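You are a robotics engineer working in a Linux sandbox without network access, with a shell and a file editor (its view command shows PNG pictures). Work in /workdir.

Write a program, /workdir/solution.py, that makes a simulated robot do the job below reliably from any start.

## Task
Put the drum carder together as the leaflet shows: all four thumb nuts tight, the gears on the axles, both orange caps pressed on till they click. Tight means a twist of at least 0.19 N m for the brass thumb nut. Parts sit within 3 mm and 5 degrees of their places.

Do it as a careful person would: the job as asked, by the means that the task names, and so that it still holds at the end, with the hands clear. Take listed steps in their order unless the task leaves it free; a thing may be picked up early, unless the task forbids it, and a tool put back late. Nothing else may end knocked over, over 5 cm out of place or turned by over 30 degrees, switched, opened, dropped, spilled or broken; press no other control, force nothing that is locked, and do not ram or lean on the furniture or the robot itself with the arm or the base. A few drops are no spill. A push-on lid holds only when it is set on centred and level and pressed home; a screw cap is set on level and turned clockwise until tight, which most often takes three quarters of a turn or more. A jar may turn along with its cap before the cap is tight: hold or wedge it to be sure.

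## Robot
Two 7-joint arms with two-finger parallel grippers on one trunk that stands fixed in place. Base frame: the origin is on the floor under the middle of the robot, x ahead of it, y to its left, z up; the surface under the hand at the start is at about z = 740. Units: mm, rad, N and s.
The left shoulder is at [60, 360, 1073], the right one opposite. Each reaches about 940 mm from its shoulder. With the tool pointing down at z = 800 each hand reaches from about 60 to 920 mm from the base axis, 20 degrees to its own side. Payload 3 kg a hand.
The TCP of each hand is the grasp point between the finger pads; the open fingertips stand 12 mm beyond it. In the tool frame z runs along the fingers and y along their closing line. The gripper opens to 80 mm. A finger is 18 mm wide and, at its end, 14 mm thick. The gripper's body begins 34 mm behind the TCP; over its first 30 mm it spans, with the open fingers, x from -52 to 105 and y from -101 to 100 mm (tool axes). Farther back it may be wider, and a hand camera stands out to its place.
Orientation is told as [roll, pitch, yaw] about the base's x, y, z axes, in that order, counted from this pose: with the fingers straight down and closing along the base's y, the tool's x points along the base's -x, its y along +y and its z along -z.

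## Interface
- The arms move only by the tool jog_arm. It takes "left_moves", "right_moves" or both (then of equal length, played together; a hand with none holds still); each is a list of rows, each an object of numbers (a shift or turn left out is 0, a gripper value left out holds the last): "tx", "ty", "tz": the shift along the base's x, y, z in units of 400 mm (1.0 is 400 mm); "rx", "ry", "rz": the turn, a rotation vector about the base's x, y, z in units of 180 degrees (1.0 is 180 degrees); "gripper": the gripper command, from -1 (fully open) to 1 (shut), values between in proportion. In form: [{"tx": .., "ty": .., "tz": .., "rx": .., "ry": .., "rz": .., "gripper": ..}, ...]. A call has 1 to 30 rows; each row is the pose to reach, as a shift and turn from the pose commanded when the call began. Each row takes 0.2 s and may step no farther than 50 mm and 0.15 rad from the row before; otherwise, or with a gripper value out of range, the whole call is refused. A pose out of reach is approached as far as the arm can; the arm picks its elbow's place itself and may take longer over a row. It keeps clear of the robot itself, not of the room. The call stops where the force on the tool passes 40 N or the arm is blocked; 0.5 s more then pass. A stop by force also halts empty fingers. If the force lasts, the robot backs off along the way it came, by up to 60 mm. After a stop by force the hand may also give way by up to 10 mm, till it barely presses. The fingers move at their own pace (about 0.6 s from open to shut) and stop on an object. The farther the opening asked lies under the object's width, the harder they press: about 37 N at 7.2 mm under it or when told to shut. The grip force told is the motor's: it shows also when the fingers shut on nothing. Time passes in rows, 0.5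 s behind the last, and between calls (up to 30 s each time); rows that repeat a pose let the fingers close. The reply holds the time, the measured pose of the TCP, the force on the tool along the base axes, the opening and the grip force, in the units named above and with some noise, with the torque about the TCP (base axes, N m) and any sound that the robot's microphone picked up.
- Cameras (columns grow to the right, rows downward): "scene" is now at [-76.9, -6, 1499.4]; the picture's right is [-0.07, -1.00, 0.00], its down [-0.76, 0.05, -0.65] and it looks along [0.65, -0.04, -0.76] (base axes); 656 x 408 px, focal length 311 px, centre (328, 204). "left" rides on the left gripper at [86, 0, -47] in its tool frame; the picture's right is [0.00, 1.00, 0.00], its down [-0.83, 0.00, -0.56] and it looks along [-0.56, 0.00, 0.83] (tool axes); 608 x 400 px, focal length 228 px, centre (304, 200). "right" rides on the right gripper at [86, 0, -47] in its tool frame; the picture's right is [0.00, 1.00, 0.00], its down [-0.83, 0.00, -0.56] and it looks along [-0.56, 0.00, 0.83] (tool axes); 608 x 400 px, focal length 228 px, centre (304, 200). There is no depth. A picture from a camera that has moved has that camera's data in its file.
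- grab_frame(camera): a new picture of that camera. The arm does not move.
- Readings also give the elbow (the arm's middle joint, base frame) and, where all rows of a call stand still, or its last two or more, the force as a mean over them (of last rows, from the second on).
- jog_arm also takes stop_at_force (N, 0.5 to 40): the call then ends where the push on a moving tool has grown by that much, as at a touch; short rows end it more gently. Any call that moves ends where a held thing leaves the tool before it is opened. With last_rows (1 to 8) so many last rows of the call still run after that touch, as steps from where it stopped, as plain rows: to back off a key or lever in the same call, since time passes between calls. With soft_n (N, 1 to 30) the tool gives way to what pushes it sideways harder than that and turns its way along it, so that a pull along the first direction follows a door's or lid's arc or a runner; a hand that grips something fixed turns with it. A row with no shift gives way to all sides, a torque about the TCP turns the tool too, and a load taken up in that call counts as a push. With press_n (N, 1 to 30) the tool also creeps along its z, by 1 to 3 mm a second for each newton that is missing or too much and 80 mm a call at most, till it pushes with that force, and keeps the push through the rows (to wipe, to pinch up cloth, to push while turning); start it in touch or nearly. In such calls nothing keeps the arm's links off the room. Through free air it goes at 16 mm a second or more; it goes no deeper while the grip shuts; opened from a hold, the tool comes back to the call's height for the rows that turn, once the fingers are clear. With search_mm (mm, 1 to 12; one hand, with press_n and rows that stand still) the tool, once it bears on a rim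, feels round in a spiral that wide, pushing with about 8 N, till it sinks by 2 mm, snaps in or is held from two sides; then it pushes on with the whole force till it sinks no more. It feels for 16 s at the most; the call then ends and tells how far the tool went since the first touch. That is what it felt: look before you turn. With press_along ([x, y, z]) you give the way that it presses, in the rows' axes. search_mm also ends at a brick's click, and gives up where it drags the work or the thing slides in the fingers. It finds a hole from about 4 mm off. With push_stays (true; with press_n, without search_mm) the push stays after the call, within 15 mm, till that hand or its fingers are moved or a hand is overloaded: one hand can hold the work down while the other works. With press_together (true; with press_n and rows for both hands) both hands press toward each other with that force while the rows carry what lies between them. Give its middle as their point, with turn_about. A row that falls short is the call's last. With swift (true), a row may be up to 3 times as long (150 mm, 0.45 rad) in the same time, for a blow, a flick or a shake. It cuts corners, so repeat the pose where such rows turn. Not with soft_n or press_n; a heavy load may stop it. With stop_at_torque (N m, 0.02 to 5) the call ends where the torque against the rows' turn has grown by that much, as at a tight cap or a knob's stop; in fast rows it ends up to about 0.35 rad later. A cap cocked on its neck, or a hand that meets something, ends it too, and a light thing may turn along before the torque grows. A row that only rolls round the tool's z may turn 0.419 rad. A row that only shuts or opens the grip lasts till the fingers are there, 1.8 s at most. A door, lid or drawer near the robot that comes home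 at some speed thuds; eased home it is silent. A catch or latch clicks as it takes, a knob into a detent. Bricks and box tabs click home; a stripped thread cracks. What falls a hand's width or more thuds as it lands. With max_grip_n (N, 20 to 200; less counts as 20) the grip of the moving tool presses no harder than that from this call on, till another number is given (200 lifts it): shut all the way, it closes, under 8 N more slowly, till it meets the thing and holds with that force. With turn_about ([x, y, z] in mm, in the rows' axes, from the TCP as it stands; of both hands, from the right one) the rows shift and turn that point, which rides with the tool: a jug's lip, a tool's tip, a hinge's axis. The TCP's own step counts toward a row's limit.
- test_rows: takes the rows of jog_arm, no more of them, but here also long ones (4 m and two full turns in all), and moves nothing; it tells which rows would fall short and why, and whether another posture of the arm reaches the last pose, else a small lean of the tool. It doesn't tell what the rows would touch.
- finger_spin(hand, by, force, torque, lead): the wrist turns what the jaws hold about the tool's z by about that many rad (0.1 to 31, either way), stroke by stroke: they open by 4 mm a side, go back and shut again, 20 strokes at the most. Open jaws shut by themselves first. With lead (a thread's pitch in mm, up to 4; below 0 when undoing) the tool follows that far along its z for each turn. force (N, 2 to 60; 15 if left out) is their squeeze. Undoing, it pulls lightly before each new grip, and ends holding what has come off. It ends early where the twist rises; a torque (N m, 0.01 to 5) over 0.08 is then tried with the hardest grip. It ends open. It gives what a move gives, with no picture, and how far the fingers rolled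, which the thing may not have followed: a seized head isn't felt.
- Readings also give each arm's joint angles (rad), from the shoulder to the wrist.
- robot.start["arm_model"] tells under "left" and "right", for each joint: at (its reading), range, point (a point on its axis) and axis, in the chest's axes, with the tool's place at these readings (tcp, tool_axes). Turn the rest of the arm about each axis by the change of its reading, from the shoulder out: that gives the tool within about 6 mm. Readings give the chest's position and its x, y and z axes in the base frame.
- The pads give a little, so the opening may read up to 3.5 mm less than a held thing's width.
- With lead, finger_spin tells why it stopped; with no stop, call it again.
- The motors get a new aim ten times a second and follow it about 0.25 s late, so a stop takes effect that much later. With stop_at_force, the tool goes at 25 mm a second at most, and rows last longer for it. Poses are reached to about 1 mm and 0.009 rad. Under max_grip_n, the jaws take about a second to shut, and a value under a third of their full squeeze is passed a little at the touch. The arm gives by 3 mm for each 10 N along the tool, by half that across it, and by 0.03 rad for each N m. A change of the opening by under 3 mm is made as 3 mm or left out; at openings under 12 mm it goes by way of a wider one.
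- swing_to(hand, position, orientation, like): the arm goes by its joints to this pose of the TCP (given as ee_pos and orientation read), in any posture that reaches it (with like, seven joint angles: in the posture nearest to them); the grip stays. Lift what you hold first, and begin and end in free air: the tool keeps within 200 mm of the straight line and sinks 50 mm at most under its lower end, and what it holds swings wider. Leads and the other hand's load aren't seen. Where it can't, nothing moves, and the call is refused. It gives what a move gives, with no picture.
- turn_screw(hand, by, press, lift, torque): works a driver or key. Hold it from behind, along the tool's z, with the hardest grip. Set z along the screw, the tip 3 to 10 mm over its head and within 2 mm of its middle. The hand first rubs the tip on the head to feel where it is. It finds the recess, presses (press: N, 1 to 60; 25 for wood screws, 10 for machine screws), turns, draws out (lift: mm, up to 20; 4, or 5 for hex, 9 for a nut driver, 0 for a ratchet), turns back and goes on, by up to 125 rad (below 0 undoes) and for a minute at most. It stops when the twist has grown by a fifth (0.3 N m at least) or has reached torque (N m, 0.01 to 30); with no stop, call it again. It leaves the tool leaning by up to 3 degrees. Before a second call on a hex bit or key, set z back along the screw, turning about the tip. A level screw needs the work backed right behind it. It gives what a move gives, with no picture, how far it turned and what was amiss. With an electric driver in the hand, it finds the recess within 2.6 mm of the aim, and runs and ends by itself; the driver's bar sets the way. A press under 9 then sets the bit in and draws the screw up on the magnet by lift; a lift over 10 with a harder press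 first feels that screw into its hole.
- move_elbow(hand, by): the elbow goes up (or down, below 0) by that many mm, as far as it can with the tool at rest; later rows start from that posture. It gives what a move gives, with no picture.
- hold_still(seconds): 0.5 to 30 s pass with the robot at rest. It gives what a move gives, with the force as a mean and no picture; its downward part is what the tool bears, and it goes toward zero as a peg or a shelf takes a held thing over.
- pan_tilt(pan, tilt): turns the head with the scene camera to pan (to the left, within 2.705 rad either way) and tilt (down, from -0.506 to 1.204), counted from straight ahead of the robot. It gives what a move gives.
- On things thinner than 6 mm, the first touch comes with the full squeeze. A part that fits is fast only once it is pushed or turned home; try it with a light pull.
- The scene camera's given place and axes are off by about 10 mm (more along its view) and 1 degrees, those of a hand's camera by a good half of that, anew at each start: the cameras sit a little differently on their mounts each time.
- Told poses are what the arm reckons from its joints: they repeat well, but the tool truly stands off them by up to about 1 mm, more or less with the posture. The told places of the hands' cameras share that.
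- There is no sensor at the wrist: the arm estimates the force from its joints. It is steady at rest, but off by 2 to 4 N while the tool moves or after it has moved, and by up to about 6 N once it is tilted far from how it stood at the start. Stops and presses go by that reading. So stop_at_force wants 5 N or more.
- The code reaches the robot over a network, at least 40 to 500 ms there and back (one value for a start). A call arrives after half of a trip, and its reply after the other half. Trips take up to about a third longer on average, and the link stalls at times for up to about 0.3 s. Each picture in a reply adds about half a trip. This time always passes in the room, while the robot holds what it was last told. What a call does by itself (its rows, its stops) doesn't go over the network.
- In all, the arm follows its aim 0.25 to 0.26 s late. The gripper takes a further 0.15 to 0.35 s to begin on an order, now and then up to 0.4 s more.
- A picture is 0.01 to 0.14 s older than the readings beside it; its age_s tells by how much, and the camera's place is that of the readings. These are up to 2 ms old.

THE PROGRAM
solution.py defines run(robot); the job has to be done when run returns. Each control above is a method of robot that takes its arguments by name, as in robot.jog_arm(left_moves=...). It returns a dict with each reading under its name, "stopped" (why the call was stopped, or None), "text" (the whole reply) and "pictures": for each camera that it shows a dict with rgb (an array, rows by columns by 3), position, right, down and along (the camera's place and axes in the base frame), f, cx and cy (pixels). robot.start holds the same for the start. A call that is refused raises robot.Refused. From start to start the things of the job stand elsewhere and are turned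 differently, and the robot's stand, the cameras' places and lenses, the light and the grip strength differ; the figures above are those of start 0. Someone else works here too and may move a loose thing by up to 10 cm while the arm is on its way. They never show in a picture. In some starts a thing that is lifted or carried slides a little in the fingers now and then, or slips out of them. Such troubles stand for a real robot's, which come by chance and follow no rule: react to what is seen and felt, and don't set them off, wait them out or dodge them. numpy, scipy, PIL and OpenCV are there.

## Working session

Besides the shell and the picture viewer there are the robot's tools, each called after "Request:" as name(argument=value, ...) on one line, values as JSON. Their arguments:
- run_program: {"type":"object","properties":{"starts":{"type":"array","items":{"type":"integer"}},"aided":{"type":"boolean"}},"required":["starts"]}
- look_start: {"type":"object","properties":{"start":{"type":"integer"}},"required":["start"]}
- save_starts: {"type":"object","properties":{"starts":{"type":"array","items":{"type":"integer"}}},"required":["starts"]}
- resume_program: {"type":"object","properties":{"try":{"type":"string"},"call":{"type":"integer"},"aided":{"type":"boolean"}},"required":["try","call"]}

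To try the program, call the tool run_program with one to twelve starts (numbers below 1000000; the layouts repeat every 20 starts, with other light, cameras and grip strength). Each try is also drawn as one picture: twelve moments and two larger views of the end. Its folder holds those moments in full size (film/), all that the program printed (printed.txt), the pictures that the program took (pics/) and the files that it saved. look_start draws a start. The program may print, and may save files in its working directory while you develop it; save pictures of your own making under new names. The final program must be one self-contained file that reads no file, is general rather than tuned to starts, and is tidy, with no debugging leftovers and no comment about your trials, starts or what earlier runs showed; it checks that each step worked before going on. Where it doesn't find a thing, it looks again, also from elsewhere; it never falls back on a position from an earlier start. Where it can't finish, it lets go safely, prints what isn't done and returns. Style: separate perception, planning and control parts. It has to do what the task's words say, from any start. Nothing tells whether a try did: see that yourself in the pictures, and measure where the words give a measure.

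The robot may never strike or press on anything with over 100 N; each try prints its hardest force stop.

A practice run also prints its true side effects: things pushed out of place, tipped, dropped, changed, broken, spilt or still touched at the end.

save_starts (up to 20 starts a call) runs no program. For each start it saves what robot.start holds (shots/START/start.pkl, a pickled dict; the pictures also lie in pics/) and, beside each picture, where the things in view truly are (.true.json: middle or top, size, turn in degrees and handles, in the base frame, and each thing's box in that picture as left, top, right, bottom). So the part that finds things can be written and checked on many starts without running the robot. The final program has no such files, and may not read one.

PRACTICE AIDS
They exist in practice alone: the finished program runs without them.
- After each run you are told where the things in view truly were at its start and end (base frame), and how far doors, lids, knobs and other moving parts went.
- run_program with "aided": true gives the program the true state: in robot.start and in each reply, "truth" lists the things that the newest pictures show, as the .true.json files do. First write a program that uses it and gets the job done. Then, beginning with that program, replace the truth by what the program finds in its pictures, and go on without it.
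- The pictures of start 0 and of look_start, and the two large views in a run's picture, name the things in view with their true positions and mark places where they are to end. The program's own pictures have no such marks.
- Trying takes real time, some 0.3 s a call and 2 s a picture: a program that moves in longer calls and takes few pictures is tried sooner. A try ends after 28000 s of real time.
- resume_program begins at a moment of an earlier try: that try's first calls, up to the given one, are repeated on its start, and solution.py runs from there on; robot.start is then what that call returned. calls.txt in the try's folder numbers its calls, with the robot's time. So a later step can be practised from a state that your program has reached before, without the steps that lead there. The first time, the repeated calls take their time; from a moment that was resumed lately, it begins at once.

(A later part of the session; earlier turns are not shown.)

```bash
cd /workdir; cat dev/src/g_planner.py
```

```text
# =====================================================================================
# Planning: which hand takes which part, how it holds it, and which way it goes
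# =====================================================================================

MIRROR = {"left": 1, "right": -1}
PARKED = {side: downward((360, 395 * sign, 1120)) for side, sign in MIRROR.items()}
STEEPEST_LEAN = 62.0
LET_GO_GAP = 4.0
LEAST_ROOM = 0.9
ANOTHER_RELAY = 7.0             # the cost of a place from which a part can't go straight to its seat
BACKSTOP_OPENING, BACKSTOP_Y, BACKSTOP_PLACES = 56.0, 50.7, (-12, 0, 12)
SPIN_HEIGHT, SPIN_OPENING, SPIN_SWING = 13.0, 38.0, 69.0
SPARE_SPOTS = list(itertools.product(range(-245, 250, 35), range(-250, -90, 30)))
ELBOW_ROOM = Shape([Rod(2, 108, (45, 150))], grain=100.0)
FRAME_BUILT = Shape.joined([(kind.shape, np.array(seat)) for kind in STEPS[:STEPS.index(NUT) + 1] for seat in kind.seats])


def other(side):
    return "right" if side == "left" else "left"


def backed(T, distance):
    """The tool drawn back along its own axis."""
    return T @ shift(z=-distance)


def raised(T, height):
    return moved(T, EZ * height)


class Obstacles:
    """What a hand and its load have to keep clear of."""
    FAR = 30.0

    def __init__(self, scene, *without, racks=True, foreseen=False):
        """With foreseen, the carder counts as built up to its nuts."""
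        *slabs, the_racks = scene.fixtures()
        things = scene.things(*without) + [the_racks] * racks + [(FRAME_BUILT, scene.carder)] * foreseen
        self.cloud = np.vstack([apply(T, shape.points) for shape, T in things])
        self.slabs = [(shape, inverse(T)) for shape, T in slabs]

    def room_from_things(self, shape, T):
        local = apply(inverse(T), self.cloud)
        near = local[((local > shape.low - self.FAR) & (local < shape.high + self.FAR)).all(1)]
        return min(self.FAR, shape.distance(near).min()) if len(near) else self.FAR

    def room(self, shape, T):
        """A light touch on the board or the table does no harm, so these count 2 mm farther off."""
        *grounds, leaflet = (slab.distance(apply(back @ T, shape.points)).min() for slab, back in self.slabs)
        return min(self.room_from_things(shape, T), leaflet, min(grounds) + 2 * (min(grounds) > LEAST_ROOM))

    def room_for_hand(self, poses, width, load=None, enough=-np.inf):
        """The least room along the poses. The palm, being far from the TCP, counts a little thicker."""
        least = self.FAR
        for T in poses:
            least = min(least, self.room(finger_shape(round(width)), T), self.room(PALM, T) - 2.5,
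                        self.room(load[0], T @ load[1]) if load else least)
            if least < enough:
                break
        return least


def hands_apart(A, B):
    """Whether the wrists behind two tools keep the distance that the robot asks for."""
    return np.linalg.norm(backed(np.asarray(A), 210)[..., :3, 3] - backed(B, 210)[:3, 3], axis=-1) > 221


def route(reach, start, end, obstacles, width, load, other_tool):
    """Legs from start to end (up, across and down), as low as is safe, or None."""
    near = gap(start, end)[0] < 110 and gap(start, end)[1] < 25
    lowest, last_room = min(start[2, 3], end[2, 3]), np.clip(obstacles.room_for_hand([end], width, load) - 1, -1.5, 1)
    for height, detour in sorted(itertools.product(range(0, 330, 30), (0, 90, 180)), key=sum):
        a, b = (T if T[2, 3] >= lowest + height else reach.drawn_in(raised(T, lowest + height - T[2, 3])) for T in (start, end))
        across = reach.sweep(a, b)
        if detour:
            bulge = np.sin(np.pi * np.arange(1, len(across) + 1) / len(across))
            across = [moved(T, detour * k * unit((reach.shoulder - T[:3, 3]) * [1, 0, 0])) for T, k in zip(across, bulge)]
        across = [reach.drawn_in(T) for T in across[:-1]] + [b]
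        margin = 7 if near else 16
        if (np.isfinite(reach.strain(across[:-1] + [end])).all() and hands_apart(across, other_tool).all()
                and obstacles.room_for_hand([a] + paced(a, across, 20, 0.1), width, load, margin) >= margin
                and obstacles.room_for_hand(paced(b, [end], 15), width, load, last_room) >= last_room):
            return [[a], across, [end]]
    return None


def outlooks(reach, T, obstacles, width, load=None, heights=(35, 75, 120)):
    """Up to three poses about T, with the same orientation, that are safe to look from."""
    toward_camera, aside = (unit(T[:3, k] * [1, 1, 0]) for k in (0, 1))
    found = []
    for offsets in ([45 * aside, 30 * aside - 35 * toward_camera], [-45 * aside, -30 * aside - 35 * toward_camera],
                    [35 * toward_camera, -40 * toward_camera]):
        for height, offset in itertools.product(heights, offsets):
            place = reach.drawn_in(moved(T, offset + height * EZ))
            if np.isfinite(reach.strain(place)) and obstacles.room_for_hand([place], width, load) >= 12:
                found.append(place)
                break
    return found


def viewpoints(reach, point, obstacles):
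    """Poses from which a hand's camera sees the table about a point from several sides."""
    found = []
    for turned in (-110, -55, 0, 55, 110):
        yaw = heading(point - reach.shoulder) + turned
        for height in (170, 220, 270):
            place = reach.drawn_in(downward(np.r_[point[:2], TABLE_Z + height] - 60 * turn(EZ, yaw)[:3, 0], yaw))
            if np.isfinite(reach.strain(place)) and obstacles.room_for_hand([place], 80) >= 25:
                found.append(place)
                break
    return found


@dataclass(eq=False)
class Hold:
    """The tool's pose in a part's frame."""
    tool: np.ndarray
    width: float
    cost: float = 0.0


@functools.lru_cache(None)
def holds_of(kind, awkward=False):
    """The ways to hold a kind of part. The awkward ones use its odd pinches and the corners of the pads as well."""
    pinches = [*kind.pinches] + [(*pinch[:3], pinch[3] + 1) for pinch in kind.odd_pinches if awkward]
    contacts = [(0, 3), (0, 8.5)] + ([(-5.5, 8.5), (5.5, 8.5)] if awkward else [(0, 6)])
    holds = []
    for point, closing, width, drawback in pinches:
        square = unit(np.cross(closing, EY if abs(closing[1]) < 0.5 else EX))
        for degrees, (across, depth), y in itertools.product(range(0, 360, 10 if awkward else 5), contacts, (closing, -closing)):
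            z = apply(turn(closing, degrees), square)
            if closing is kind.axis and angle(z, -np.array(point)) > 1:
                continue
            tool = pose(point, np.column_stack([np.cross(y, z), y, z])) @ shift(-across, 0, -depth)
            points = apply(inverse(tool), kind.shape.points)
            if PALM.distance(points).min() > 2 and finger_shape(round(width + 1)).distance(points).min() > 0:
                holds.append(Hold(tool, width, drawback + (depth - 3 + 2 * abs(across)) / 15))
    return holds


@dataclass(eq=False)
class Goal:
    """Where a part is to be put: a seat in the carder, or a spot on the board."""
    frame: np.ndarray           # the carder's or the board's pose
    place: np.ndarray           # the part's pose in that frame
    entry: float                # how far from there it first meets anything
    way: tuple = UP
    seat: tuple = None
    early: float = 0.0
    backed_up: bool = False     # whether the other hand has to stand behind the carder
    cost: float = 0.0

    @property
    def outward(self):
        return self.frame[:3, :3] @ self.way

    def pose(self, out=0.0):
        """The part's pose in the base frame while it is still so far out."""
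        return moved(self.frame @ self.place, out * self.outward)


@dataclass(eq=False)
class Pick:
    part: Part
    pose: np.ndarray
    opening: float


@dataclass(eq=False)
class Put:
    goal: Goal
    short: float                # how far before the goal the fingers have to let go
    backstop: float = None      # where along the carder the other hand stands behind it


@dataclass(eq=False)
class Plan:
    side: str
    hold: Hold
    pick: Pick
    put: Put


def hold_for_pushing(hold, part, spun, goal):
    """A hold on a part that is half on. A tilted part jams unless it is pushed at the end that lags."""
    tool, place = inverse(part.pose) @ spun @ hold.tool, goal.place[:3, :3]
    lag = (place - squared(goal.place)[:3, :3]) @ tool[:3, 3] @ goal.way
    return Hold(tool, hold.width, hold.cost - lag)


def hemmed_in(T, around):
    """Whether a hand from above finds no room at a nut."""
    return not any(around.room_for_hand([downward(T[:3, 3] + 15 * EZ, yaw)], 42) > 5 for yaw in range(0, 360, 15))


def backstop_pose(carder, x, distance=0.0):
    return carder @ downward((x, BACKSTOP_Y + distance, 76), -90)


def crowding(room):
    return 1.5 * (max(0.0, 4.5 - room) / 3.5) ** 2 if room >= LEAST_ROOM else np.inf


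def cheapest(own, tables, examiners, allowance=0.25, patience=2500):
    """The row, with a column out of each table, at which the costs add up to the least.

    The tables hold lower bounds. Examining a cell tells its further cost and a result, and is done
    only for cells that promise to gain more than the allowance. Returns the row and the results."""
    tables, results = [table + allowance for table in tables], [{} for _ in tables]
    totals = own + sum(table.min(1) for table in tables)
    for spent in range(2 * patience):
        row = totals.argmin()
        if not np.isfinite(totals[row]):
            break
        cells = [(row, table[row].argmin()) for table in tables]
        unknown = [k for k, cell in enumerate(cells) if cell not in results[k]]
        if not unknown:
            return row, [known[cell] for known, cell in zip(results, cells)]
        k = unknown[0]
        extra, results[k][cells[k]] = examiners[k](*cells[k])
        tables[k][cells[k]] += extra - allowance - 20 * spent / patience
        totals[row] = own[row] + sum(table[row].min() for table in tables)
    return None, None


class Planner:
    def __init__(self, scene, reaches):
        self.scene, self.reaches, self.failures = scene, reaches, []

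    def seat_goals(self, kind):
        """The free seats for a kind of part, each way round that it fits."""
        return [Goal(self.scene.carder, T, kind.entry - kind.thread, kind.way, seat, kind.early, kind.way == FRONT,
                     min(2.0, (gap(np.eye(4), kind.nearest(way_round, np.eye(4)))[1] / 60) ** 2))
                for seat in self.scene.free_seats(kind) for way_round in [np.eye(4), *kind.turns]
                for T in kind.spun(pose(np.array(seat) + kind.thread * np.array(kind.way)) @ way_round)]

    def free_spots(self, kind, stance, spots, around, most):
        """Poses on the board, well apart, in which a part can stand in a stance. Earlier spots go first."""
        board, chosen = self.scene.board, []
        for T in (shift(*spot) @ stance for spot in spots):
            if (len(chosen) < most and all(gap(T, P)[0] > 65 for P in chosen)
                    and around.room_from_things(kind.shape, board @ T) > 18 and self.scene.on_even_ground(kind.shape, board @ T)
                    and not (kind is NUT and hemmed_in(board @ T, around))):
                chosen.append(T)
        return chosen

    def spare_goals(self, part):
        """Places where a part can be set down, to be taken anew: its racks, and free spots on the board."""
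        kind, board = part.kind, self.scene.board
        parts, around = Obstacles(self.scene, part, racks=False), Obstacles(self.scene, part, foreseen=kind is NUT)
        holds, seats = holds_of(kind)[::5], self.seat_goals(kind)
        puts = {side: self.put_efforts(side, holds, seats).min(1) for side in self.reaches}

        def cramp(spot):
            return 1 - np.clip(around.room_from_things(ELBOW_ROOM, board @ shift(*spot)) / 60, -1, 0.5)

        def remoteness(spot):
            return min(np.linalg.norm((board @ shift(*spot))[:3, 3] - reach.shoulder) for reach in self.reaches.values()) / 200

        def onward_cost(T):
            sources = [(part, P) for P in kind.spun(board @ T)[::6]]
            return min(ANOTHER_RELAY, *((self.pick_efforts(side, holds, sources).min(1) + puts[side]).min() for side in self.reaches))

        spots = sorted(SPARE_SPOTS, key=lambda spot: cramp(spot) + remoteness(spot))
        places = [(onward_cost(T), T) for T in kind.racks if parts.room_from_things(kind.shape, board @ T) > 5]
        for side in kind.stances:
            yaws = [0] if kind.axis is not None and abs(kind.axis @ side) > 0.9 else range(0, 360, 45)
            places += [(cramp(T[:2, 3]) + (onward_cost(T) if side is DOWN else ANOTHER_RELAY + 3), T) for yaw in yaws
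                       for T in self.free_spots(kind, turn(EZ, yaw) @ kind.standing(side), spots, around, 24 // len(yaws))]
        return [Goal(board, T, 10, cost=cost) for cost, place in places for T in kind.spun(place)[::2]
                if part.pose is None or not kind.alike(board @ place, part.pose)]

    def effort(self, side, tools, offsets):
        """What it costs an arm to stand at each of the poses and to move off by the offsets."""
        lean, cant = np.degrees(np.arccos(np.clip([-tools[..., 2, 2], tools[..., 2, 1]], -1, 1)))
        cost = np.where(lean < STEEPEST_LEAN, (lean / 45) ** 2 + np.abs(cant - 90) / 15, np.inf)
        off, fair = tools.copy(), np.isfinite(cost)
        off[..., :3, 3] += offsets
        cost[fair] += sum(self.reaches[side].strain(T[fair]) for T in (tools, off)) / 2
        for failed_side, failed in self.failures:
            if failed_side == side:
                cost += 1.0 * (np.abs((tools - failed) * [1, 1, 1, 0.02]).max((-1, -2)) < 0.4)
        return cost

    def pick_efforts(self, side, holds, sources):
        tools = np.array([T for _, T in sources]) @ np.array([hold.tool for hold in holds])[:, None]
        half_span = np.array([hold.width for hold in holds])[:, None] / 2 + 18
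        tip = tools[..., 2, 3] + 12 * tools[..., 2, 2] - 9 * np.abs(tools[..., 2, 0]) - half_span * np.abs(tools[..., 2, 1])
        ground = np.array([self.scene.ground_under(part.kind.shape, T) for part, T in sources])
        return np.where(tip > ground + LEAST_ROOM, self.effort(side, tools, 60 * EZ), np.inf)

    def backstops(self, side):
        """The places at which the other hand can stand behind the carder, with its poses there."""
        poses = {x: backstop_pose(self.scene.carder, x) for x in BACKSTOP_PLACES}
        return {x: T for x, T in poses.items() if np.isfinite(self.reaches[other(side)].strain([T, raised(T, 50)])).all()}

    def put_efforts(self, side, holds, goals):
        tools = np.array([hold.tool for hold in holds])[:, None]
        cost = self.effort(side, np.array([goal.pose() for goal in goals]) @ tools,
                           np.array([goal.outward * (goal.entry + 10) for goal in goals]))
        if goals[0].backed_up:
            nearest = np.array([goal.pose(goal.early / 2) for goal in goals]) @ tools
            cost[~np.any([hands_apart(nearest, T) for T in self.backstops(side).values()] + [cost < 0], 0)] = np.inf
        return cost + [goal.cost for goal in goals]

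    def examine_pick(self, part, part_pose, hold, lifted):
        tool, options = part_pose @ hold.tool, []
        for finger_gap, drawback in ((8, 0.0), (4.5, 0.5)):
            opening = min(80.0, hold.width + 2 * finger_gap)
            room = self.obstacles().room_for_hand([backed(tool, d) for d in (0, 10, 25, 50)], opening, enough=LEAST_ROOM)
            options.append((drawback + crowding(room), opening))
            if room > 4.5:
                break
        cost, opening = min(options)
        if lifted and np.isfinite(cost):
            cost += 0 if self.obstacles(part).room_for_hand([raised(tool, d) for d in (12, 30, 60)], hold.width) > LEAST_ROOM else np.inf
        return cost, Pick(part, part_pose, opening)

    def examine_put(self, side, part, goal, hold):
        around = self.obstacles(part, foreseen=part.kind is NUT and goal.seat is None)
        places = sorted(self.backstops(side).items(), key=lambda item: abs(item[0] - goal.place[0, 3])) if goal.backed_up else []
        for short in np.arange(0, goal.early + 1, 2.0):
            tool = goal.pose(short) @ hold.tool
            backstop = next((x for x, T in places if hands_apart(tool, T)), None)
            if backstop is not None or not goal.backed_up:
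                room = around.room_for_hand([backed(tool, d) for d in (0, 10, 25, 50)], hold.width + 2 * LET_GO_GAP, enough=LEAST_ROOM)
                if room >= (LEAST_ROOM if short + 2 > goal.early else 2.0):
                    way_in = [goal.pose(d) @ hold.tool for d in np.linspace(short, goal.entry + 12, 6)]
                    way_down = [raised(way_in[-1], d) for d in (0, 15, 30, 50, 75)]
                    load = (part.kind.shape, inverse(hold.tool)) if goal.seat and goal.entry == part.kind.entry else None
                    room = min(room, around.room_for_hand(way_in, hold.width, enough=LEAST_ROOM),
                               around.room_for_hand(way_down, hold.width, load, enough=LEAST_ROOM))
                    return short / 15 + crowding(room), Put(goal, short, backstop)
        return np.inf, None

    def transfer(self, parts, goals, lifted=True, awkward=False):
        """The cheapest plan that takes one of the parts to one of the goals, or None."""
        if not parts or not goals:
            return None
        self.obstacles = functools.lru_cache(None)(functools.partial(Obstacles, self.scene))
        kind, holds = parts[0].kind, holds_of(parts[0].kind, awkward)
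        sources = [(part, T) for part in parts for T in (kind.spun(part.pose) if lifted else [part.pose])]
        if not lifted:
            holds = [hold_for_pushing(hold, parts[0], T, goals[0]) for hold in holds for T in kind.spun(parts[0].pose)]
        rows, picks, puts = [], [], []
        for side in self.reaches:
            efforts = self.pick_efforts(side, holds, sources)
            fair = np.flatnonzero(np.isfinite(efforts.min(1)))
            if len(fair):
                rows += [(side, holds[k]) for k in fair]
                picks.append(efforts[fair])
                puts.append(self.put_efforts(side, [holds[k] for k in fair], goals))
        if not rows:
            return None
        row, found = cheapest(np.array([hold.cost for _, hold in rows]), [np.vstack(picks), np.vstack(puts)],
                              [lambda row, k: self.examine_pick(*sources[k], rows[row][1], lifted),
                               lambda row, k: self.examine_put(rows[row][0], parts[0], goals[k], rows[row][1])])
        return found and Plan(*rows[row], *found)

    def homing(self, part, seat, out):
        """A plan that takes a part that is already half on and pushes it the rest of the way, or None."""
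        kind = part.kind
        place = pose(np.array(seat) + kind.thread * np.array(kind.way), (inverse(self.scene.carder) @ part.pose)[:3, :3])
        goals = [Goal(self.scene.carder, place, out - kind.thread - 12, kind.way, seat, backed_up=kind is CAP)]
        return (self.transfer([part], goals, lifted=False, awkward=kind is RAIL)
                or self.transfer([part], goals, lifted=False, awkward=True))

    def leads_on(self, part, goal):
        """Whether a part could be taken from a spare goal straight to a seat."""
        now, part.pose = part.pose, goal.pose()
        plan = self.transfer([part], self.seat_goals(part.kind))
        part.pose = now
        return plan is not None

    def relay(self, part):
        """A plan that sets a part down where it is easier to take, or None, and whether it leads on."""
        goals, awkward = self.spare_goals(part), False
        for _ in range(4):
            plan = None if awkward else self.transfer([part], goals)
            if plan is None:
                plan, awkward = self.transfer([part], goals, awkward=True), True
            if plan is None or plan.put.goal.cost >= ANOTHER_RELAY:
                break
            if self.leads_on(part, plan.put.goal):
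                return plan, True
            for goal in goals:
                if part.kind.alike(goal.place, plan.put.goal.place):
                    goal.cost = ANOTHER_RELAY + 1
        return plan, False

    def next_move(self, parts):
        """The best plan for one of the parts of a kind: to a seat if it can, else to a better place. Or None."""
        kind = parts[0].kind
        level = [part for part in parts if kind.racks or angle(part.pose[:3, 2], EZ) < 6]
        plan, last_resort = self.transfer(level, self.seat_goals(kind)), None
        for part in parts:
            if plan is None:
                relay, leads_on = self.relay(part)
                plan, last_resort = relay if leads_on else None, last_resort or relay
        return plan or self.transfer(level, self.seat_goals(kind), awkward=True) or last_resort

    def placing(self, side, part, hold, goals):
        """The cheapest way to put a part that is already held on one of the goals, or None."""
        if not goals:
            return None
        self.obstacles = functools.lru_cache(None)(functools.partial(Obstacles, self.scene))
        _, found = cheapest(np.zeros(1), [self.put_efforts(side, [hold], goals)],
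                            [lambda _, k: self.examine_put(side, part, goals[k], hold)])
        return found and found[0]

    def spinning(self, seat):
        """The hand and the pose with which to screw down the nut at a seat, or None."""
        around = Obstacles(self.scene, *[part for part in self.scene.loose(NUT) if self.scene.half_on(part)])
        options, swings = [], np.linspace(-1, 1, 7) * (SPIN_SWING + 6)
        for side, yaw in itertools.product(self.reaches, range(0, 360, 15)):
            stroke = np.array([self.scene.carder @ downward(seat + SPIN_HEIGHT * EZ, yaw + more) for more in swings])
            cost = self.effort(side, stroke, 50 * EZ).mean()
            if np.isfinite(cost) and np.abs(np.diff(self.reaches[side].posture(stroke)[2])).max() < 1:
                options.append((cost + crowding(around.room_for_hand(stroke, SPIN_OPENING - 5)), side, stroke[3]))
        cost, side, tool = min(options, key=lambda option: option[0], default=(np.inf, None, None))
        return (side, tool) if np.isfinite(cost) else None
```

```bash
cd /workdir; cat dev/src/f_reach.py; cat dev/src/e_scene.py; cat dev/hooks.py; cat dev/plan_test.py
```

```text
# =====================================================================================
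# Planning: what an arm can reach, and how it gets there
# =====================================================================================

TOOL_DOWN = np.diag([-1.0, 1.0, -1.0])


def downward(position, yaw=0.0, pitch=0.0):
    """A tool pose with the fingers down. A pitch above zero raises the camera's side."""
    return pose(position) @ turn(EZ, yaw) @ turn(EY, pitch) @ pose(rotation=TOOL_DOWN)


def lean_and_yaw(T):
    """A tool's orientation as a turn about the upright and a lean (rotation vector) after it."""
    upright = aligned(T, EZ, -EZ)
    return twist_between(upright, T)[3:], heading(-upright[:3, 0])


def paced(start, poses, step, radians=0.14):
    """The way from start through the poses, cut into equal rows of at most step mm and so many radians."""
    poses = [start] + list(poses)
    twists = [twist_between(a, b) for a, b in zip(poses, poses[1:])]
    lengths = [max(np.linalg.norm(t[:3]) / step, np.linalg.norm(t[3:]) / radians, 1e-6) for t in twists]
    marks = np.r_[0, np.cumsum(lengths)]
    rows = []
    for mark in np.linspace(0, marks[-1], int(np.ceil(marks[-1])) + 1)[1:]:
        k = min(np.searchsorted(marks, mark) - 1, len(twists) - 1)
        rows.append(twisted(poses[k], twists[k] * (mark - marks[k]) / lengths[k]))
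    return rows


class Reach:
    """An arm's posture for a tool pose, reckoned from its links with the elbow up."""
    SLACK = 32.0

    def __init__(self, model, chest):
        points, axes = apply(chest, model["point"]), np.array(model["axis"]) @ chest[:3, :3].T
        tool = chest @ pose(model["tcp"], nearest_rotation(np.array(model["tool_axes"]).T))
        self.hinges, self.angles, self.tool = list(zip(points, axes)), np.array(model["at"]), tool
        self.shoulder, elbow, wrist = points[0], points[3], points[4]
        self.upper, self.fore = np.linalg.norm(elbow - self.shoulder), np.linalg.norm(wrist - elbow)
        x, y, z = apply(inverse(tool), wrist)
        self.aside, self.behind = np.hypot(x, y), -z
        self.crook = np.radians(min(angle(axes[4], wrist - elbow), angle(-axes[4], wrist - elbow)))
        self.sense = np.sign(axes[6] @ tool[:3, 2])
        self.roll_zero = model["at"][6] + self.sense * np.arctan2(y, x)
        self.roll_range = np.array(model["range"][6])
        self.longest = self.upper + self.fore - self.SLACK

    def posture(self, poses):
        """The span from shoulder to wrist, the wrist's bend and the last joint's angle."""
        poses = np.asarray(poses)
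        axis = poses[..., :3, 2]
        heel = poses[..., :3, 3] - self.behind * axis
        forearm, outward = unit(heel - self.shoulder), unit((heel - self.shoulder) * [1, 1, 0])
        for _ in range(4):
            pointer = forearm + 0.3 * outward
            inward = -unit(pointer - axis * (pointer * axis).sum(-1, keepdims=True))
            line = heel + self.aside * inward - self.shoulder
            span, along = np.linalg.norm(line, axis=-1), unit(line)
            above = unit(EZ - along * along[..., 2:])
            slope = self.crook + np.arccos(np.clip(
                (span ** 2 + self.fore ** 2 - self.upper ** 2) / (2 * span * self.fore), -1, 1))
            forearm = along * np.cos(slope)[..., None] - above * np.sin(slope)[..., None]
        roll = self.roll_zero - self.sense * np.arctan2(
            (inward * poses[..., :3, 1]).sum(-1), (inward * poses[..., :3, 0]).sum(-1))
        middle = self.roll_range.mean()
        bend = np.arctan2(-(forearm * inward).sum(-1), (forearm * axis).sum(-1))
        return span, bend, middle + np.radians(wrap(np.degrees(roll - middle)))

    def joints(self, T):
        """The joint angles for a tool pose, with the upper arm not twisted."""
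        def miss(free):
            arm = np.eye(4)
            for (point, axis), change in zip(self.hinges, np.degrees(np.insert(free, 2, 0) - self.angles)):
                arm = arm @ pose(point) @ turn(axis, change) @ pose(-point)
            return twist_between(arm @ self.tool, T) * [1, 1, 1, 200, 200, 200]

        bearing = np.sign(self.hinges[0][1][2]) * np.radians(heading(T[:3, 3] - self.shoulder))
        return np.insert(least_squares(miss, [bearing, 0.4, 1.8, 0, *self.posture(T)[1:]]).x, 2, 0)

    def strain(self, poses):
        """Zero for easy poses, growing toward the arm's limits, and infinite beyond them."""
        span, bend, roll = self.posture(poses)
        spare = np.ptp(self.roll_range) / 2 - np.abs(roll - self.roll_range.mean())
        room = np.stack([(self.longest - span) / 50, (span - 250) / 60, (bend + 0.1) / 0.6,
                         (2.6 - bend) / 0.6, (spare - 0.15) / 0.5])
        return np.where(room.min(0) < 0, np.inf, (np.clip(1 - room, 0, 1) ** 2).sum(0))

    def drawn_in(self, T):
        """The pose, moved level toward the shoulder as far as the arm needs."""
        inward = unit((self.shoulder - T[:3, 3]) * [1, 1, 0])
        for _ in range(40):
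            if self.posture(T)[0] < self.longest - 3:
                break
            T = moved(T, 4 * inward)
        return T

    def sweep(self, start, end):
        """Poses along the straight way, turning in the sense that the last joint allows."""
        (lean0, yaw0), (lean1, yaw1) = lean_and_yaw(start), lean_and_yaw(end)
        bearings = [heading(T[:3, 3] - self.shoulder) for T in (start, end)]
        rolled = np.degrees(self.posture(end)[2] - self.posture(start)[2])
        expected = wrap(bearings[1] - bearings[0]) - self.sense * rolled
        turned = expected + wrap(yaw1 - yaw0 - expected)
        count = int(max(1, gap(start, end)[0] / 30, abs(turned) / 12, np.linalg.norm(lean1 - lean0) / 0.2) + 0.99)
        return [twisted(downward(start[:3, 3] + t * (end[:3, 3] - start[:3, 3]), yaw0 + t * turned),
                        np.r_[0, 0, 0, lean0 + t * (lean1 - lean0)])
                for t in np.arange(1, count + 1) / count]


# =====================================================================================
# Perception: what stands where
# =====================================================================================

TABLE_Z = 740.0
WORK_AREA = np.array([[220.0, -520.0], [900.0, 560.0]])
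SURE, CERTAIN = 0.5, 0.68


@dataclass(eq=False)
class Part:
    kind: Kind
    pose: np.ndarray = None     # in the base frame; None while it is lost or held
    seat: tuple = None          # its place in the carder, once it is on
    last_seen: np.ndarray = None


def squared(T):
    """The pose with the axis that stands most nearly upright set quite upright."""
    k = np.argmax(np.abs(T[2, :3]))
    return aligned(T, np.eye(3)[k], np.sign(T[2, k]) * EZ)


def nearest_views(views, shape, T, most=8):
    points = apply(T, shape.points[thinned(len(shape.points), 40)])
    showing = [view for view in views if view.shows(points).mean() > 0.2]
    return sorted(showing, key=lambda view: np.linalg.norm(view.eye - points.mean(0)))[:most]


def unlike(kind, matches, most):
    """The poses of the best matches, leaving out each that is like a better one."""
    chosen = []
    for _, T in sorted(matches, key=lambda match: -match[0]):
        if len(chosen) < most and not any(kind.alike(T, other) for other in chosen):
            chosen.append(T)
    return chosen


class Scene:
    """The board, the carder as far as it is built, and the loose parts."""

    def __init__(self):
        self.board, self.base, self.assembly = None, Part(BASE), BASE.shape
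        self.parts = [Part(kind) for kind in STEPS for _ in kind.seats]

    @property
    def carder(self):
        return self.base.pose

    @property
    def mounted(self):
        return [part for part in self.parts if part.seat]

    def loose(self, kind):
        return [part for part in self.parts if part.kind is kind and not part.seat]

    def free_seats(self, kind):
        return [seat for seat in kind.seats if not any(part.kind is kind and part.seat == seat for part in self.parts)]

    def mount(self, part, seat):
        part.seat = seat
        part.pose = self.carder @ shift(*seat)
        self.assembly = Shape.joined([(BASE.shape, np.zeros(3))] + [(p.kind.shape, np.array(p.seat)) for p in self.mounted])

    def half_on(self, part):
        """The free seat on which a loose part has made a start and how far out it stands, or None."""
        kind = part.kind
        for seat in self.free_seats(kind) if part.pose is not None and not part.seat else ():
            out = (apply(inverse(self.carder), part.pose[:3, 3]) - seat) @ kind.way
            there = self.carder @ pose(seat + out * np.array(kind.way))
            if -4 < out < kind.entry - 2 and any(kind.alike(there @ T, part.pose, 4, 10) for T in [np.eye(4), *kind.turns]):
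                return seat, out
        return None

    def move_carder(self, T):
        for part in [part for part in self.parts if part.seat or self.half_on(part)]:
            part.pose = T @ inverse(self.carder) @ part.pose
        self.base.pose = T

    def fixtures(self):
        return [(BOARD, self.board), (TABLE, self.board), (LEAFLET, self.board @ LEAFLET_ON_BOARD), (RACKS, self.board)]

    def things(self, *without):
        """Shapes and poses of the parts. To leave out the base is to leave out the whole carder."""
        without = list(without) + (self.mounted if self.base in without else [])
        return [(p.kind.shape, p.pose) for p in [self.base] + self.parts if p.pose is not None and p not in without]

    def screens(self, *without):
        """All that can hide a thing from a camera."""
        return self.things(*without) + self.fixtures()

    def floating(self, part, T):
        """How far a part at this pose is from all that could bear it."""
        return min(shape.distance(apply(inverse(P) @ T, part.kind.shape.points)).min() for shape, P in self.screens(part))

    def ground_under(self, shape, T):
        """The height of the board if the shape lies wholly over it, else that of the table."""
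        over_board = BOARD.distance(apply(inverse(self.board) @ T, shape.points) * [1, 1, 0] - EZ) < 0
        return self.board[2, 3] - (0 if over_board.all() else BOARD_THICKNESS)

    def on_even_ground(self, shape, T):
        """Whether there is no rack and no edge of the board under the shape."""
        points = apply(inverse(self.board) @ T, shape.points) * [1, 1, 0]
        over_board = BOARD.distance(points - EZ) < 0
        return over_board.all() == over_board.any() and RACKS.distance(points + EZ).min() > 0

    def rate(self, shape, fit, views, others):
        """How far a fit can be trusted: right ones come near 1, wrong ones stay under SURE."""
        if fit.count < 25:
            return 0.0
        return fit.score * min(1.0, 0.4 + 1.2 * colour_match(shape, fit.pose, views, others))

    def settle(self, part, start, views, slack=(6, 6, 3, 12, 12, 10)):
        """The pose near start at which a loose part fits the pictures best, and its rating."""
        shape, others = part.kind.shape, self.screens(part)
        views = nearest_views(views, shape, start)
        fit = fit_edges(shape, start, views, self.things(part), slack, (6, 4, 2))
        level = squared(fit.pose)
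        if gap(level, fit.pose)[1] < (12 if self.on_even_ground(shape, fit.pose) and part.kind.leanings else 4):
            fit = fit_edges(shape, level, views, others, (3, 3, 1, 0.1, 0.1, 5), (3, 2))
        return fit.pose, self.rate(shape, fit, views, others) - 0.03 * np.clip(self.floating(part, fit.pose) - 3, 0, 5)

    def volume(self, part, shape, views, area, heights):
        return Volume(views, np.r_[area[0] - shape.radius, min(heights)], np.r_[area[1] + shape.radius, max(heights)],
                      {solid.colour for solid in shape.solids} - {None}, self.things(part))

    def guesses(self, part, shape, rests, views, area, most):
        """Likely poses of a shape in an area, out of the given poses of rest."""
        volume = self.volume(part, shape, views, area, np.concatenate([apply(rest, shape.points)[:, 2] for rest in rests]))
        return unlike(part.kind, [match for rest in rests for match in volume.matches(shape, rest, most)], most)

    def likely_poses(self, part, views, area, most):
        """Poses in which a part may lie flat on the table or the board, in a rack or in a seat."""
        kind, top = part.kind, self.board[2, 3]
        rests = [moved(rest, EZ * ground) for rest in kind.resting_poses() for ground in (top - BOARD_THICKNESS, top)]
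        rests += [pose(EZ * (top + rack[2, 3])) for rack in kind.racks[:1]]
        seats = [self.carder @ shift(*seat) for seat in self.free_seats(kind) if self.mounted]
        return self.guesses(part, kind.shape, rests, views, area, most) + seats

    def odd_poses(self, part, views, area):
        """Poses in which a part may lie tilted, or on top of other things."""
        shape, ground = part.kind.shape, self.board[2, 3] - BOARD_THICKNESS
        matches = self.volume(part, shape, views, area, (ground, ground + 150)).tumbles(shape, ground)
        flips = [shift(*shape.centre) @ flip @ shift(*-shape.centre) for flip in HALF_TURNS]
        poses = [(-k, T @ flip) for k, T in enumerate(unlike(part.kind, matches, 8)) for flip in [np.eye(4)] + flips]
        return unlike(part.kind, poses, 24)

    def search(self, parts, views, area=WORK_AREA, least=SURE, thorough=False):
        """Looks for lost parts of one kind all over an area. Sets the poses of those that are found."""
        first, kind, lost = parts[0], parts[0].kind, list(parts)
        fits = [self.settle(first, T, views) for T in self.likely_poses(first, views, area, 6 + 6 * len(parts))]
        if thorough:
            fits += [self.settle(first, T, views) for T in self.odd_poses(first, views, area)]
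        for T, rating in sorted(fits, key=lambda fit: -fit[1]):
            centre = apply(T, kind.shape.centre)
            if lost and rating > least and all(shape.distance(apply(inverse(P), centre)) > 2 for shape, P in self.things()):
                lost.pop().pose = kind.nearest(T, self.board)
        return not lost

    def find_board(self, views):
        """Finds the board by way of a part in its rack, and confirms it by the board's own outline."""
        for kind in (GUARD, BASE, LARGE_DRUM, WHITE_GEAR):
            part, rack = Part(kind), kind.racks[0]
            rest = shift(z=TABLE_Z + BOARD_THICKNESS + rack[2, 3])
            for guess in self.guesses(part, kind.shape, [rest], views, WORK_AREA, 3):
                anchor = fit_edges(kind.shape, guess, views, slack=(6, 6, 6, 0.1, 0.1, 10), reaches=(6, 4, 2))
                fit = fit_edges(BOARD, anchor.pose @ inverse(rack), views, slack=(8, 8, 2, 0.02, 0.02, 2), reaches=(10, 6, 3, 2))
                if anchor.score > SURE and fit.score > SURE:
                    self.board = fit.pose
                    return True
        return False

    def take_stock(self, views):
        """Finds the parts that are still lost, in their racks or elsewhere. Returns whether all are known."""
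< truncated lines 288-312 >
...100:
            self.move_carder(fit.pose)
        return fit.score > SURE and fit.count > 100

    def axle_shift(self, seat, views):
        """How far beside a seat the tip of its axle lies, as a drum has some play in its bearings."""
        axle = np.array([seat[0], 0, AXLE_Z])
        parts = [part for part in self.mounted if part.seat[::2] == seat[::2]]
        shape = Shape.joined([(part.kind.shape, part.seat - axle) for part in parts])
        fit = fit_edges(shape, self.carder @ pose(axle), views, self.screens(*parts), (0.7, 1.5, 0.3, 0.05, 0.01, 0.7),
                        (3, 2), axes=self.carder[:3, :3])
        return apply(inverse(self.carder) @ fit.pose, AXLE_TIP * EY)[0] - seat[0] if fit.score > SURE else 0.0

    def trace(self, part, starts, views):
        """The pose, near one of the starts on the way to its seat, at which a part fits best, and its rating."""
        shape, way, others = part.kind.shape, np.abs(part.kind.way), self.screens(part)
        slack = np.r_[1.2 + 3 * way, 1.5 + 20 * way * (part.kind is BLACK_GEAR)]
        fits = [fit_edges(shape, T, views, others, slack, (4, 3, 2), axes=self.carder[:3, :3]) for T in starts]
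        return max(((fit.pose, self.rate(shape, fit, views, others)) for fit in fits), key=lambda found: found[1])

    def follow(self, part, views):
        """Measures a loose part's pose anew, and searches about if it was moved. Returns whether it is known."""
        before = part.pose
        found, rating = self.trace(part, [before], views) if self.half_on(part) else self.settle(part, before, views)
        part.pose, part.last_seen = None, before[:3, 3]
        if rating < CERTAIN:
            self.search([part], views, before[:2, 3] + np.array([[-130], [130]]), max(SURE, rating + 0.08))
        if part.pose is not None or rating > SURE:
            part.pose = part.kind.nearest(found if part.pose is None else part.pose, before)
        return part.pose is not None


def slide_in_hand(kind, expected, earlier, views):
    """How a held part has slid since an earlier picture, as a motion in the tool frame, or None if it has not.

    Between the pads a part can only sink and pivot. It has slid if each pose fits its own pictures clearly better."""
    down = unit(sum(-view.tool[2, :3] * [1, 0, 1] for view in [earlier] + views))
    axes, pinch, sway = np.column_stack([np.cross(EY, down), EY, down]), 5 * EZ, min(2.5, kind.shape.radius / 12)
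    earlier, views = [earlier.from_hand()], [view.from_hand() for view in views]

    def fitted(start, pictures, across=0.01, along=0.01, degrees=0.01, reaches=(2,)):
        fit = fit_edges(kind.shape, start, pictures, slack=(across, 0.05, along, 0.05, degrees, 0.05),
                        reaches=reaches, axes=axes, pivot=pinch)
        return Fit(fit.pose, fit.score * (fit.count >= 15 * len(pictures)), fit.count, fit.spread)

    then = fitted(expected, earlier, 1, 1, 1.5, (4, 2))
    now, unmoved = fitted(then.pose, views, 0.4, 2, sway, (4, 3, 2)), fitted(then.pose, views)
    for depths, pivots in (((0, 2, 4, 6, 9, 12), range(-15, 16, 5)), ((0, 4, 8), range(-90, 91, 9))):
        if now.score < max(SURE, then.score - 0.1):
            slides = {(depth, degrees): pose(pinch + depth * down) @ turn(EY, degrees) @ pose(-pinch)
                      for depth in depths for degrees in pivots}
            fits = {size: fitted(slide @ then.pose, views[-1:], 0.4, 2, sway, (3, 2)) for size, slide in slides.items()}
            best = max(fits, key=lambda size: fits[size].score - 0.004 * size[0] - 0.012 * abs(size[1]) ** 0.7 / sway)
            now = max(now, fitted(fits[best].pose, views, 0.2, 2, sway), key=lambda fit: fit.score)
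    gain, loss = now.score - unmoved.score, then.score - fitted(now.pose, earlier).score
    slid = now.score > SURE and gain > 0.1 and gain + loss > 0.25
    return kind.nearest(now.pose, then.pose) @ inverse(then.pose) if slid else None


# ---------------- development hooks (not part of the final program)
import os, pickle, time, traceback
np.set_printoptions(precision=1, suppress=True, linewidth=200)
_T0 = time.time(); _LOG = open('log.txt', 'a'); _J = {}; _VIEWS = []
def log(*a):
    j = _J.get('job'); _LOG.write(f"{j.skills.link.state['time'] if j else 0:7.1f} #{_J.get('calls', 0):<4d} " + ' '.join(map(str, a)) + '\n'); _LOG.flush()
def _tw(A, B):
    t = twist_between(A, B); return np.r_[t[:3], np.degrees(t[3:])]
def _rel(F, T): return _tw(np.eye(4), inverse(F) @ T)
def _td(T, F):
    l, y = lean_and_yaw(inverse(F) @ T); return f"{np.round((inverse(F) @ T)[:3, 3]).astype(int)} y{y:.0f} l{np.degrees(l[:2]).round().astype(int)}"
def _wrap(owner, name, before=None, after=None):
    f = getattr(owner, name) if not isinstance(owner, dict) else owner[name]
    def g(*a, **k):
        t = time.process_time(); memo = before(*a, **k) if before else None
        try: r = f(*a, **k)
        except Setback as e:
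            if not getattr(e, 'told', 0): e.told = 1; log('!! SETBACK in', name, ':', str(e)[:200])
            raise
        if after: after(r, memo, time.process_time() - t, *a, **k)
        return r
    if isinstance(owner, dict): owner[name] = g
    else: setattr(owner, name, g)
def _act(r, m, t, link, control, **k):
    _J['calls'] = _J.get('calls', 0) + 1; st = link.state
    if (st['time'] > _J.get('t0', 0) + 2900 or time.time() > _T0 + 6300) and not _J.get('abort'): _J['abort'] = 1; raise TimeoutError('dev guard')
    heard = re.search(r'heard:.*', st['text'])
    if heard: log('   HEARD', heard[0][:100])
    if st['stopped'] and not re.search('as was asked', st['stopped']): log('   stopped:', st['stopped'][:260])
    if control != 'jog_arm': log('   ', control, st.get('fingers rolled'), k.get('hand'), st.get(k.get('hand', 'left') + '_ee_pos'), np.round(st[k.get('hand', 'left') + '_joint angles'], 2).tolist(), np.round(k.get('like', []), 2).tolist())
    for s in ('left', 'right'):
        if np.linalg.norm(st[s + '_force']) > 12 and not _J.get('quiet'): log('   force', s, st[s + '_force'])
_wrap(Link, 'act', after=_act)
def _look(v, m, t, arm):
    _J['calls'] = _J.get('calls', 0) + 1; v.name = len(_VIEWS)
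    _VIEWS.append(dict(side=arm.side, told=v.told, width=v.width, err=arm.camera.error, call=_J['calls'], time=arm.link.state['time'], load=arm.load and (arm.load.part.kind.name, arm.load.pose), scene=_scene_data()))
    pickle.dump(_VIEWS[-1], open('views.pkl', 'ab'))
_wrap(Arm, 'look', after=_look)
def _moved(r, m, t, arm, *poses, **k):
    d = gap(poses[-1], arm.tool)
    if not r and 'press_n' not in k and (d[0] > 4 or d[1] > 2) and not _J.get('quiet'): log('   off by', np.array(d), arm.side, np.array(arm.reading('joint angles')).round(2).tolist(), np.round(arm.reach.posture(poses[-1]), 2).tolist())
_wrap(Arm, 'move', after=_moved)
_wrap(Arm, 'go'); _wrap(Skills, 'travel'); _wrap(Skills, 'put_on'); _wrap(Skills, 'take'); _wrap(Job, 'advance'); _wrap(Skills, 'size_up')
def _scene_data():
    sc = _J['job'].scene
    return dict(board=sc.board, base=sc.base.pose, parts=[(p.pose, p.seat, p.last_seen) for p in sc.parts])
def _checkpoint():
    j = _J['job']; A = j.skills.arms
    if any(a.load for a in A.values()): return
    os.makedirs('/workdir/dev/ckpt', exist_ok=True); st = j.skills.link.state
    key = '%.1f_%.0f' % (st['time'], st['left_ee_pos'][0] + st['right_ee_pos'][1])
    pickle.dump(dict(scene=_scene_data(), calls=_J.get('calls', 0), arms={s: (a.aim, a.camera.error, None) for s, a in A.items()}, model=_J['model']), open(f'/workdir/dev/ckpt/{key}.pkl', 'wb'))
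def _plan(job, plan, lifted=True):
    sc = job.scene; g = plan.put.goal
    log('PLAN', plan.pick.part.kind.name, plan.side, 'pick', _td(plan.pick.pose @ plan.hold.tool, sc.board), 'o%.0f' % plan.pick.opening, '| put', _td(g.pose() @ plan.hold.tool, g.frame), 'short', plan.put.short, 'bs', plan.put.backstop, 'seat' if g.seat else 'SPARE', '' if lifted else 'HOME')
_wrap(Job, 'carry_out', before=_plan)
_wrap(Job, 'advance', before=lambda job, kind: (_checkpoint(), log('==', kind.name)))
_wrap(Job, 'find_again', before=lambda job, part: log('FIND AGAIN', part.kind.name, part.last_seen), after=lambda r, m, t, job, part: log('  found', _rel(job.scene.board, part.pose), 'cpu %.0f' % t))
_wrap(Job, 'screw_down', before=lambda job, part, seat: log('SCREW', seat))
_wrap(Planner, 'next_move', after=lambda r, m, t, *a, **k: (t > 20 or not r) and log('  planner cpu %.0f' % t, bool(r)))
_wrap(Planner, 'placing', after=lambda r, m, t, pl, side, part, hold, goals: goals and log('  placing', r and (_td(r.goal.pose() @ hold.tool, r.goal.frame), r.short, r.goal.seat)))
_wrap(Scene, 'take_stock', after=lambda r, m, t, sc, v: log('stock', r, 'cpu %.0f' % t, _tw(np.eye(4), sc.board), [p.kind.name for p in sc.parts if p.pose is None]))
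_wrap(globals(), 'calibrate', after=lambda r, m, t, c, v: log('calibrate', r, c.error[:3], np.degrees(c.error[3:]), 'cpu %.0f' % t))
def _rating(r, m, t, sc, *a): _J['rating'] = r[1]
_wrap(Scene, 'settle', after=_rating); _wrap(Scene, 'trace', after=_rating)
_wrap(Scene, 'trace', after=lambda r, m, t, sc, part, starts, v: log('   trace', len(starts), 'r%.2f' % r[1], _rel(sc.carder, r[0]), 'v', v[-1].name))
_wrap(Scene, 'search', after=lambda r, m, t, sc, parts, v, *a, **k: log('   search', parts[0].kind.name, r, 'cpu %.0f' % t))
_wrap(Scene, 'follow', before=lambda sc, p, v: p.pose, after=lambda r, m, t, sc, p, v: log('   follow', r and _tw(m, p.pose), 'r%.2f' % _J['rating'], 'v', v[-1].name))
def _fit(r, m, t, shape, *a, **k):
    if _J.get('job') and shape is _J['job'].scene.assembly: _J['cscore'] = max(_J.get('cscore', 0), r.score)
_wrap(globals(), 'fit_edges', after=_fit)
def _fc(sc, v): _J['cscore'] = 0; return sc.carder
_wrap(Scene, 'follow_carder', before=_fc, after=lambda r, m, t, sc, v: log('   carder', r, _rel(m, sc.carder)[[0, 1, 2, 5]], 's%.2f' % _J['cscore'], 'v', v[-1].name, 'cpu %.0f' % t if t > 3 else ''))
_wrap(Scene, 'axle_shift', after=lambda r, *a: log('   axle shift %.1f' % r))
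_wrap(Scene, 'mount', after=lambda r, m, t, sc, p, seat: log('MOUNTED', p.kind.name, seat))
_wrap(globals(), 'slide_in_hand', after=lambda r, m, t, kind, T, e, v: r is not None and log('   SLID', _tw(shift(z=5), r @ shift(z=5))[[0, 2, 4]], 'v', e.name, v[-1].name))
_wrap(Arm, 'wriggle', before=lambda arm, *a: _where(arm, 'CAUGHT'), after=lambda r, m, t, arm, *a: _where(arm, 'wriggled'))
_wrap(Arm, 'twist', before=lambda arm, *a: (arm.tool, arm.width), after=lambda r, m, t, arm, T, pace, torque: r and log('   twist stopped after %.0f' % gap(m[0], arm.tool)[1], 'limit', torque, 'w', m[1], 'z %.1f' % _rel(_J['job'].scene.carder, arm.tool)[2]))
_wrap(Skills, 'check_grip', before=lambda sk, arm, part, hold, planned: log('   grip', arm.width, 'err', _tw(planned, inverse(arm.tool) @ part.pose)))
def _where(arm, tag):
    g = _J.get('goal')
    if g and arm.load: log('  ', tag, _rel(g.frame @ pose(g.place[:3, 3]), arm.tool @ arm.load.pose @ pose(rotation=g.place[:3, :3].T)), 'F', arm.force)
_wrap(Skills, 'put_on', before=lambda sk, arm, put, h: _J.update(goal=put.goal), after=lambda *a: _J.update(goal=None))
_wrap(Skills, 'line_up', after=lambda r, m, t, sk, arm, g: _where(arm, 'lined up'))
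_wrap(Arm, 'feel_in', before=lambda arm, *a: _where(arm, 'CAUGHT'), after=lambda r, m, t, arm, *a: _where(arm, 'felt'))
_wrap(Skills, 'let_go', before=lambda sk, arm: _where(arm, 'letting go'))
def _snap(sk, arm, g): _J['quiet'] = _J['push'] = 1
_wrap(Skills, 'snap_on', before=_snap, after=lambda *a: _J.update(quiet=0, push=0))
_wrap(Arm, 'move', after=lambda r, m, t, arm, *a, **k: _J.get('push') and _where(arm, 'push'))
_run, _init, _bearings = run, Job.__init__, Job.get_bearings
def _job_init(job, robot):
    st = robot.start; state = None
    if st['time'] > 0:
        def _off(f):
            t, p = map(float, f[:-4].split('_')); return abs(t - st['time']) + abs(p - st['left_ee_pos'][0] - st['right_ee_pos'][1])
        state = pickle.load(open('/workdir/dev/ckpt/' + min(os.listdir('/workdir/dev/ckpt'), key=_off), 'rb'))
        st.setdefault('arm_model', state['model']); st['arm_model'] = state['model']
    _init(job, robot); _J.update(job=job, model=st['arm_model'])
    if state:
        sc, d = job.scene, state['scene']; sc.board, sc.base.pose = d['board'], d['base']; _J['calls'] = state['calls']
        for p, (T, seat, last) in zip(sc.parts, d['parts']):
            p.pose, p.last_seen = T, last
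            if seat: sc.mount(p, seat)
        for s, a in job.skills.arms.items(): a.aim, a.camera.error, _ = state['arms'][s]
        job.get_bearings = lambda: None
Job.__init__ = _job_init
def run(robot):
    try: _run(robot)
    except Exception: log(traceback.format_exc()); print(traceback.format_exc()[-400:])
    log('END')
exec(open('dev/tools.py').read())
import time
def relay(pl,sc,parts,tag):
    t=time.time()
    for q in parts:
        P=pl.relay(q)[0]
        if P:
            print(f'  {tag} {q.kind.name:12s}',P.side[0],'tilt %.0f'%angle(q.pose[:3,2],EZ),'pick',tdesc(P.pick.pose@P.hold.tool,sc.board),'o%.0f'%P.pick.opening,'| put',tdesc(P.put.goal.pose()@P.hold.tool,sc.board),round(time.time()-t,1))
            q.pose=P.put.goal.pose(); return q
    print('  NONE',tag,parts[0].kind.name)
for s in map(int,sys.argv[1:]):
    sc=true_scene(s); pl=Planner(sc,reaches_of(s)); print('start',s,sc.board[:2,3])
    for q in sc.loose(NUT):
        if hemmed_in(q.pose,Obstacles(sc,foreseen=True)): relay(pl,sc,[q],'early')
    for kind in STEPS:
        for _ in kind.seats:
            t=time.time(); parts=sc.loose(kind)
            for _ in range(3):
                P=pl.next_move(parts)
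                if P is None or P.put.goal.seat: break
                q=P.pick.part; print(f'  relay {q.kind.name:12s}',P.side[0],'tilt %.0f'%angle(q.pose[:3,2],EZ),'pick',tdesc(P.pick.pose@P.hold.tool,sc.board),'o%.0f'%P.pick.opening,'| put',tdesc(P.put.goal.pose()@P.hold.tool,sc.board),round(time.time()-t,1)); q.pose=P.put.goal.pose(); t=time.time()
            if P is None: print(' ',kind.name,'NONE',round(time.time()-t,1)); part,seat=parts[0],sc.free_seats(kind)[0]
            else:
                part,seat=P.pick.part,P.put.goal.seat
                print(f'  {kind.name:12s}',P.side[0],'pick',tdesc(P.pick.pose@P.hold.tool,sc.board),'o%.0f'%P.pick.opening,'| put',tdesc(P.put.goal.pose()@P.hold.tool,sc.carder),'short',P.put.short,'bs',P.put.backstop,'gc %.1f'%P.put.goal.cost,round(time.time()-t,1))
            if kind is NUT:
                part.pose=sc.carder@shift(*seat)@shift(z=7); f=pl.spinning(seat); print('     spin',f and (f[0],tdesc(f[1],sc.carder)) or 'NONE')
            if kind is WHITE_GEAR and P:
                part.pose=P.put.goal.pose(P.put.short); P=pl.homing(part,*sc.half_on(part)); print('     home',P and (P.side,tdesc(P.put.goal.pose()@P.hold.tool,sc.carder)) or 'NONE')
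            sc.mount(part,seat)
    sys.stdout.flush()
```

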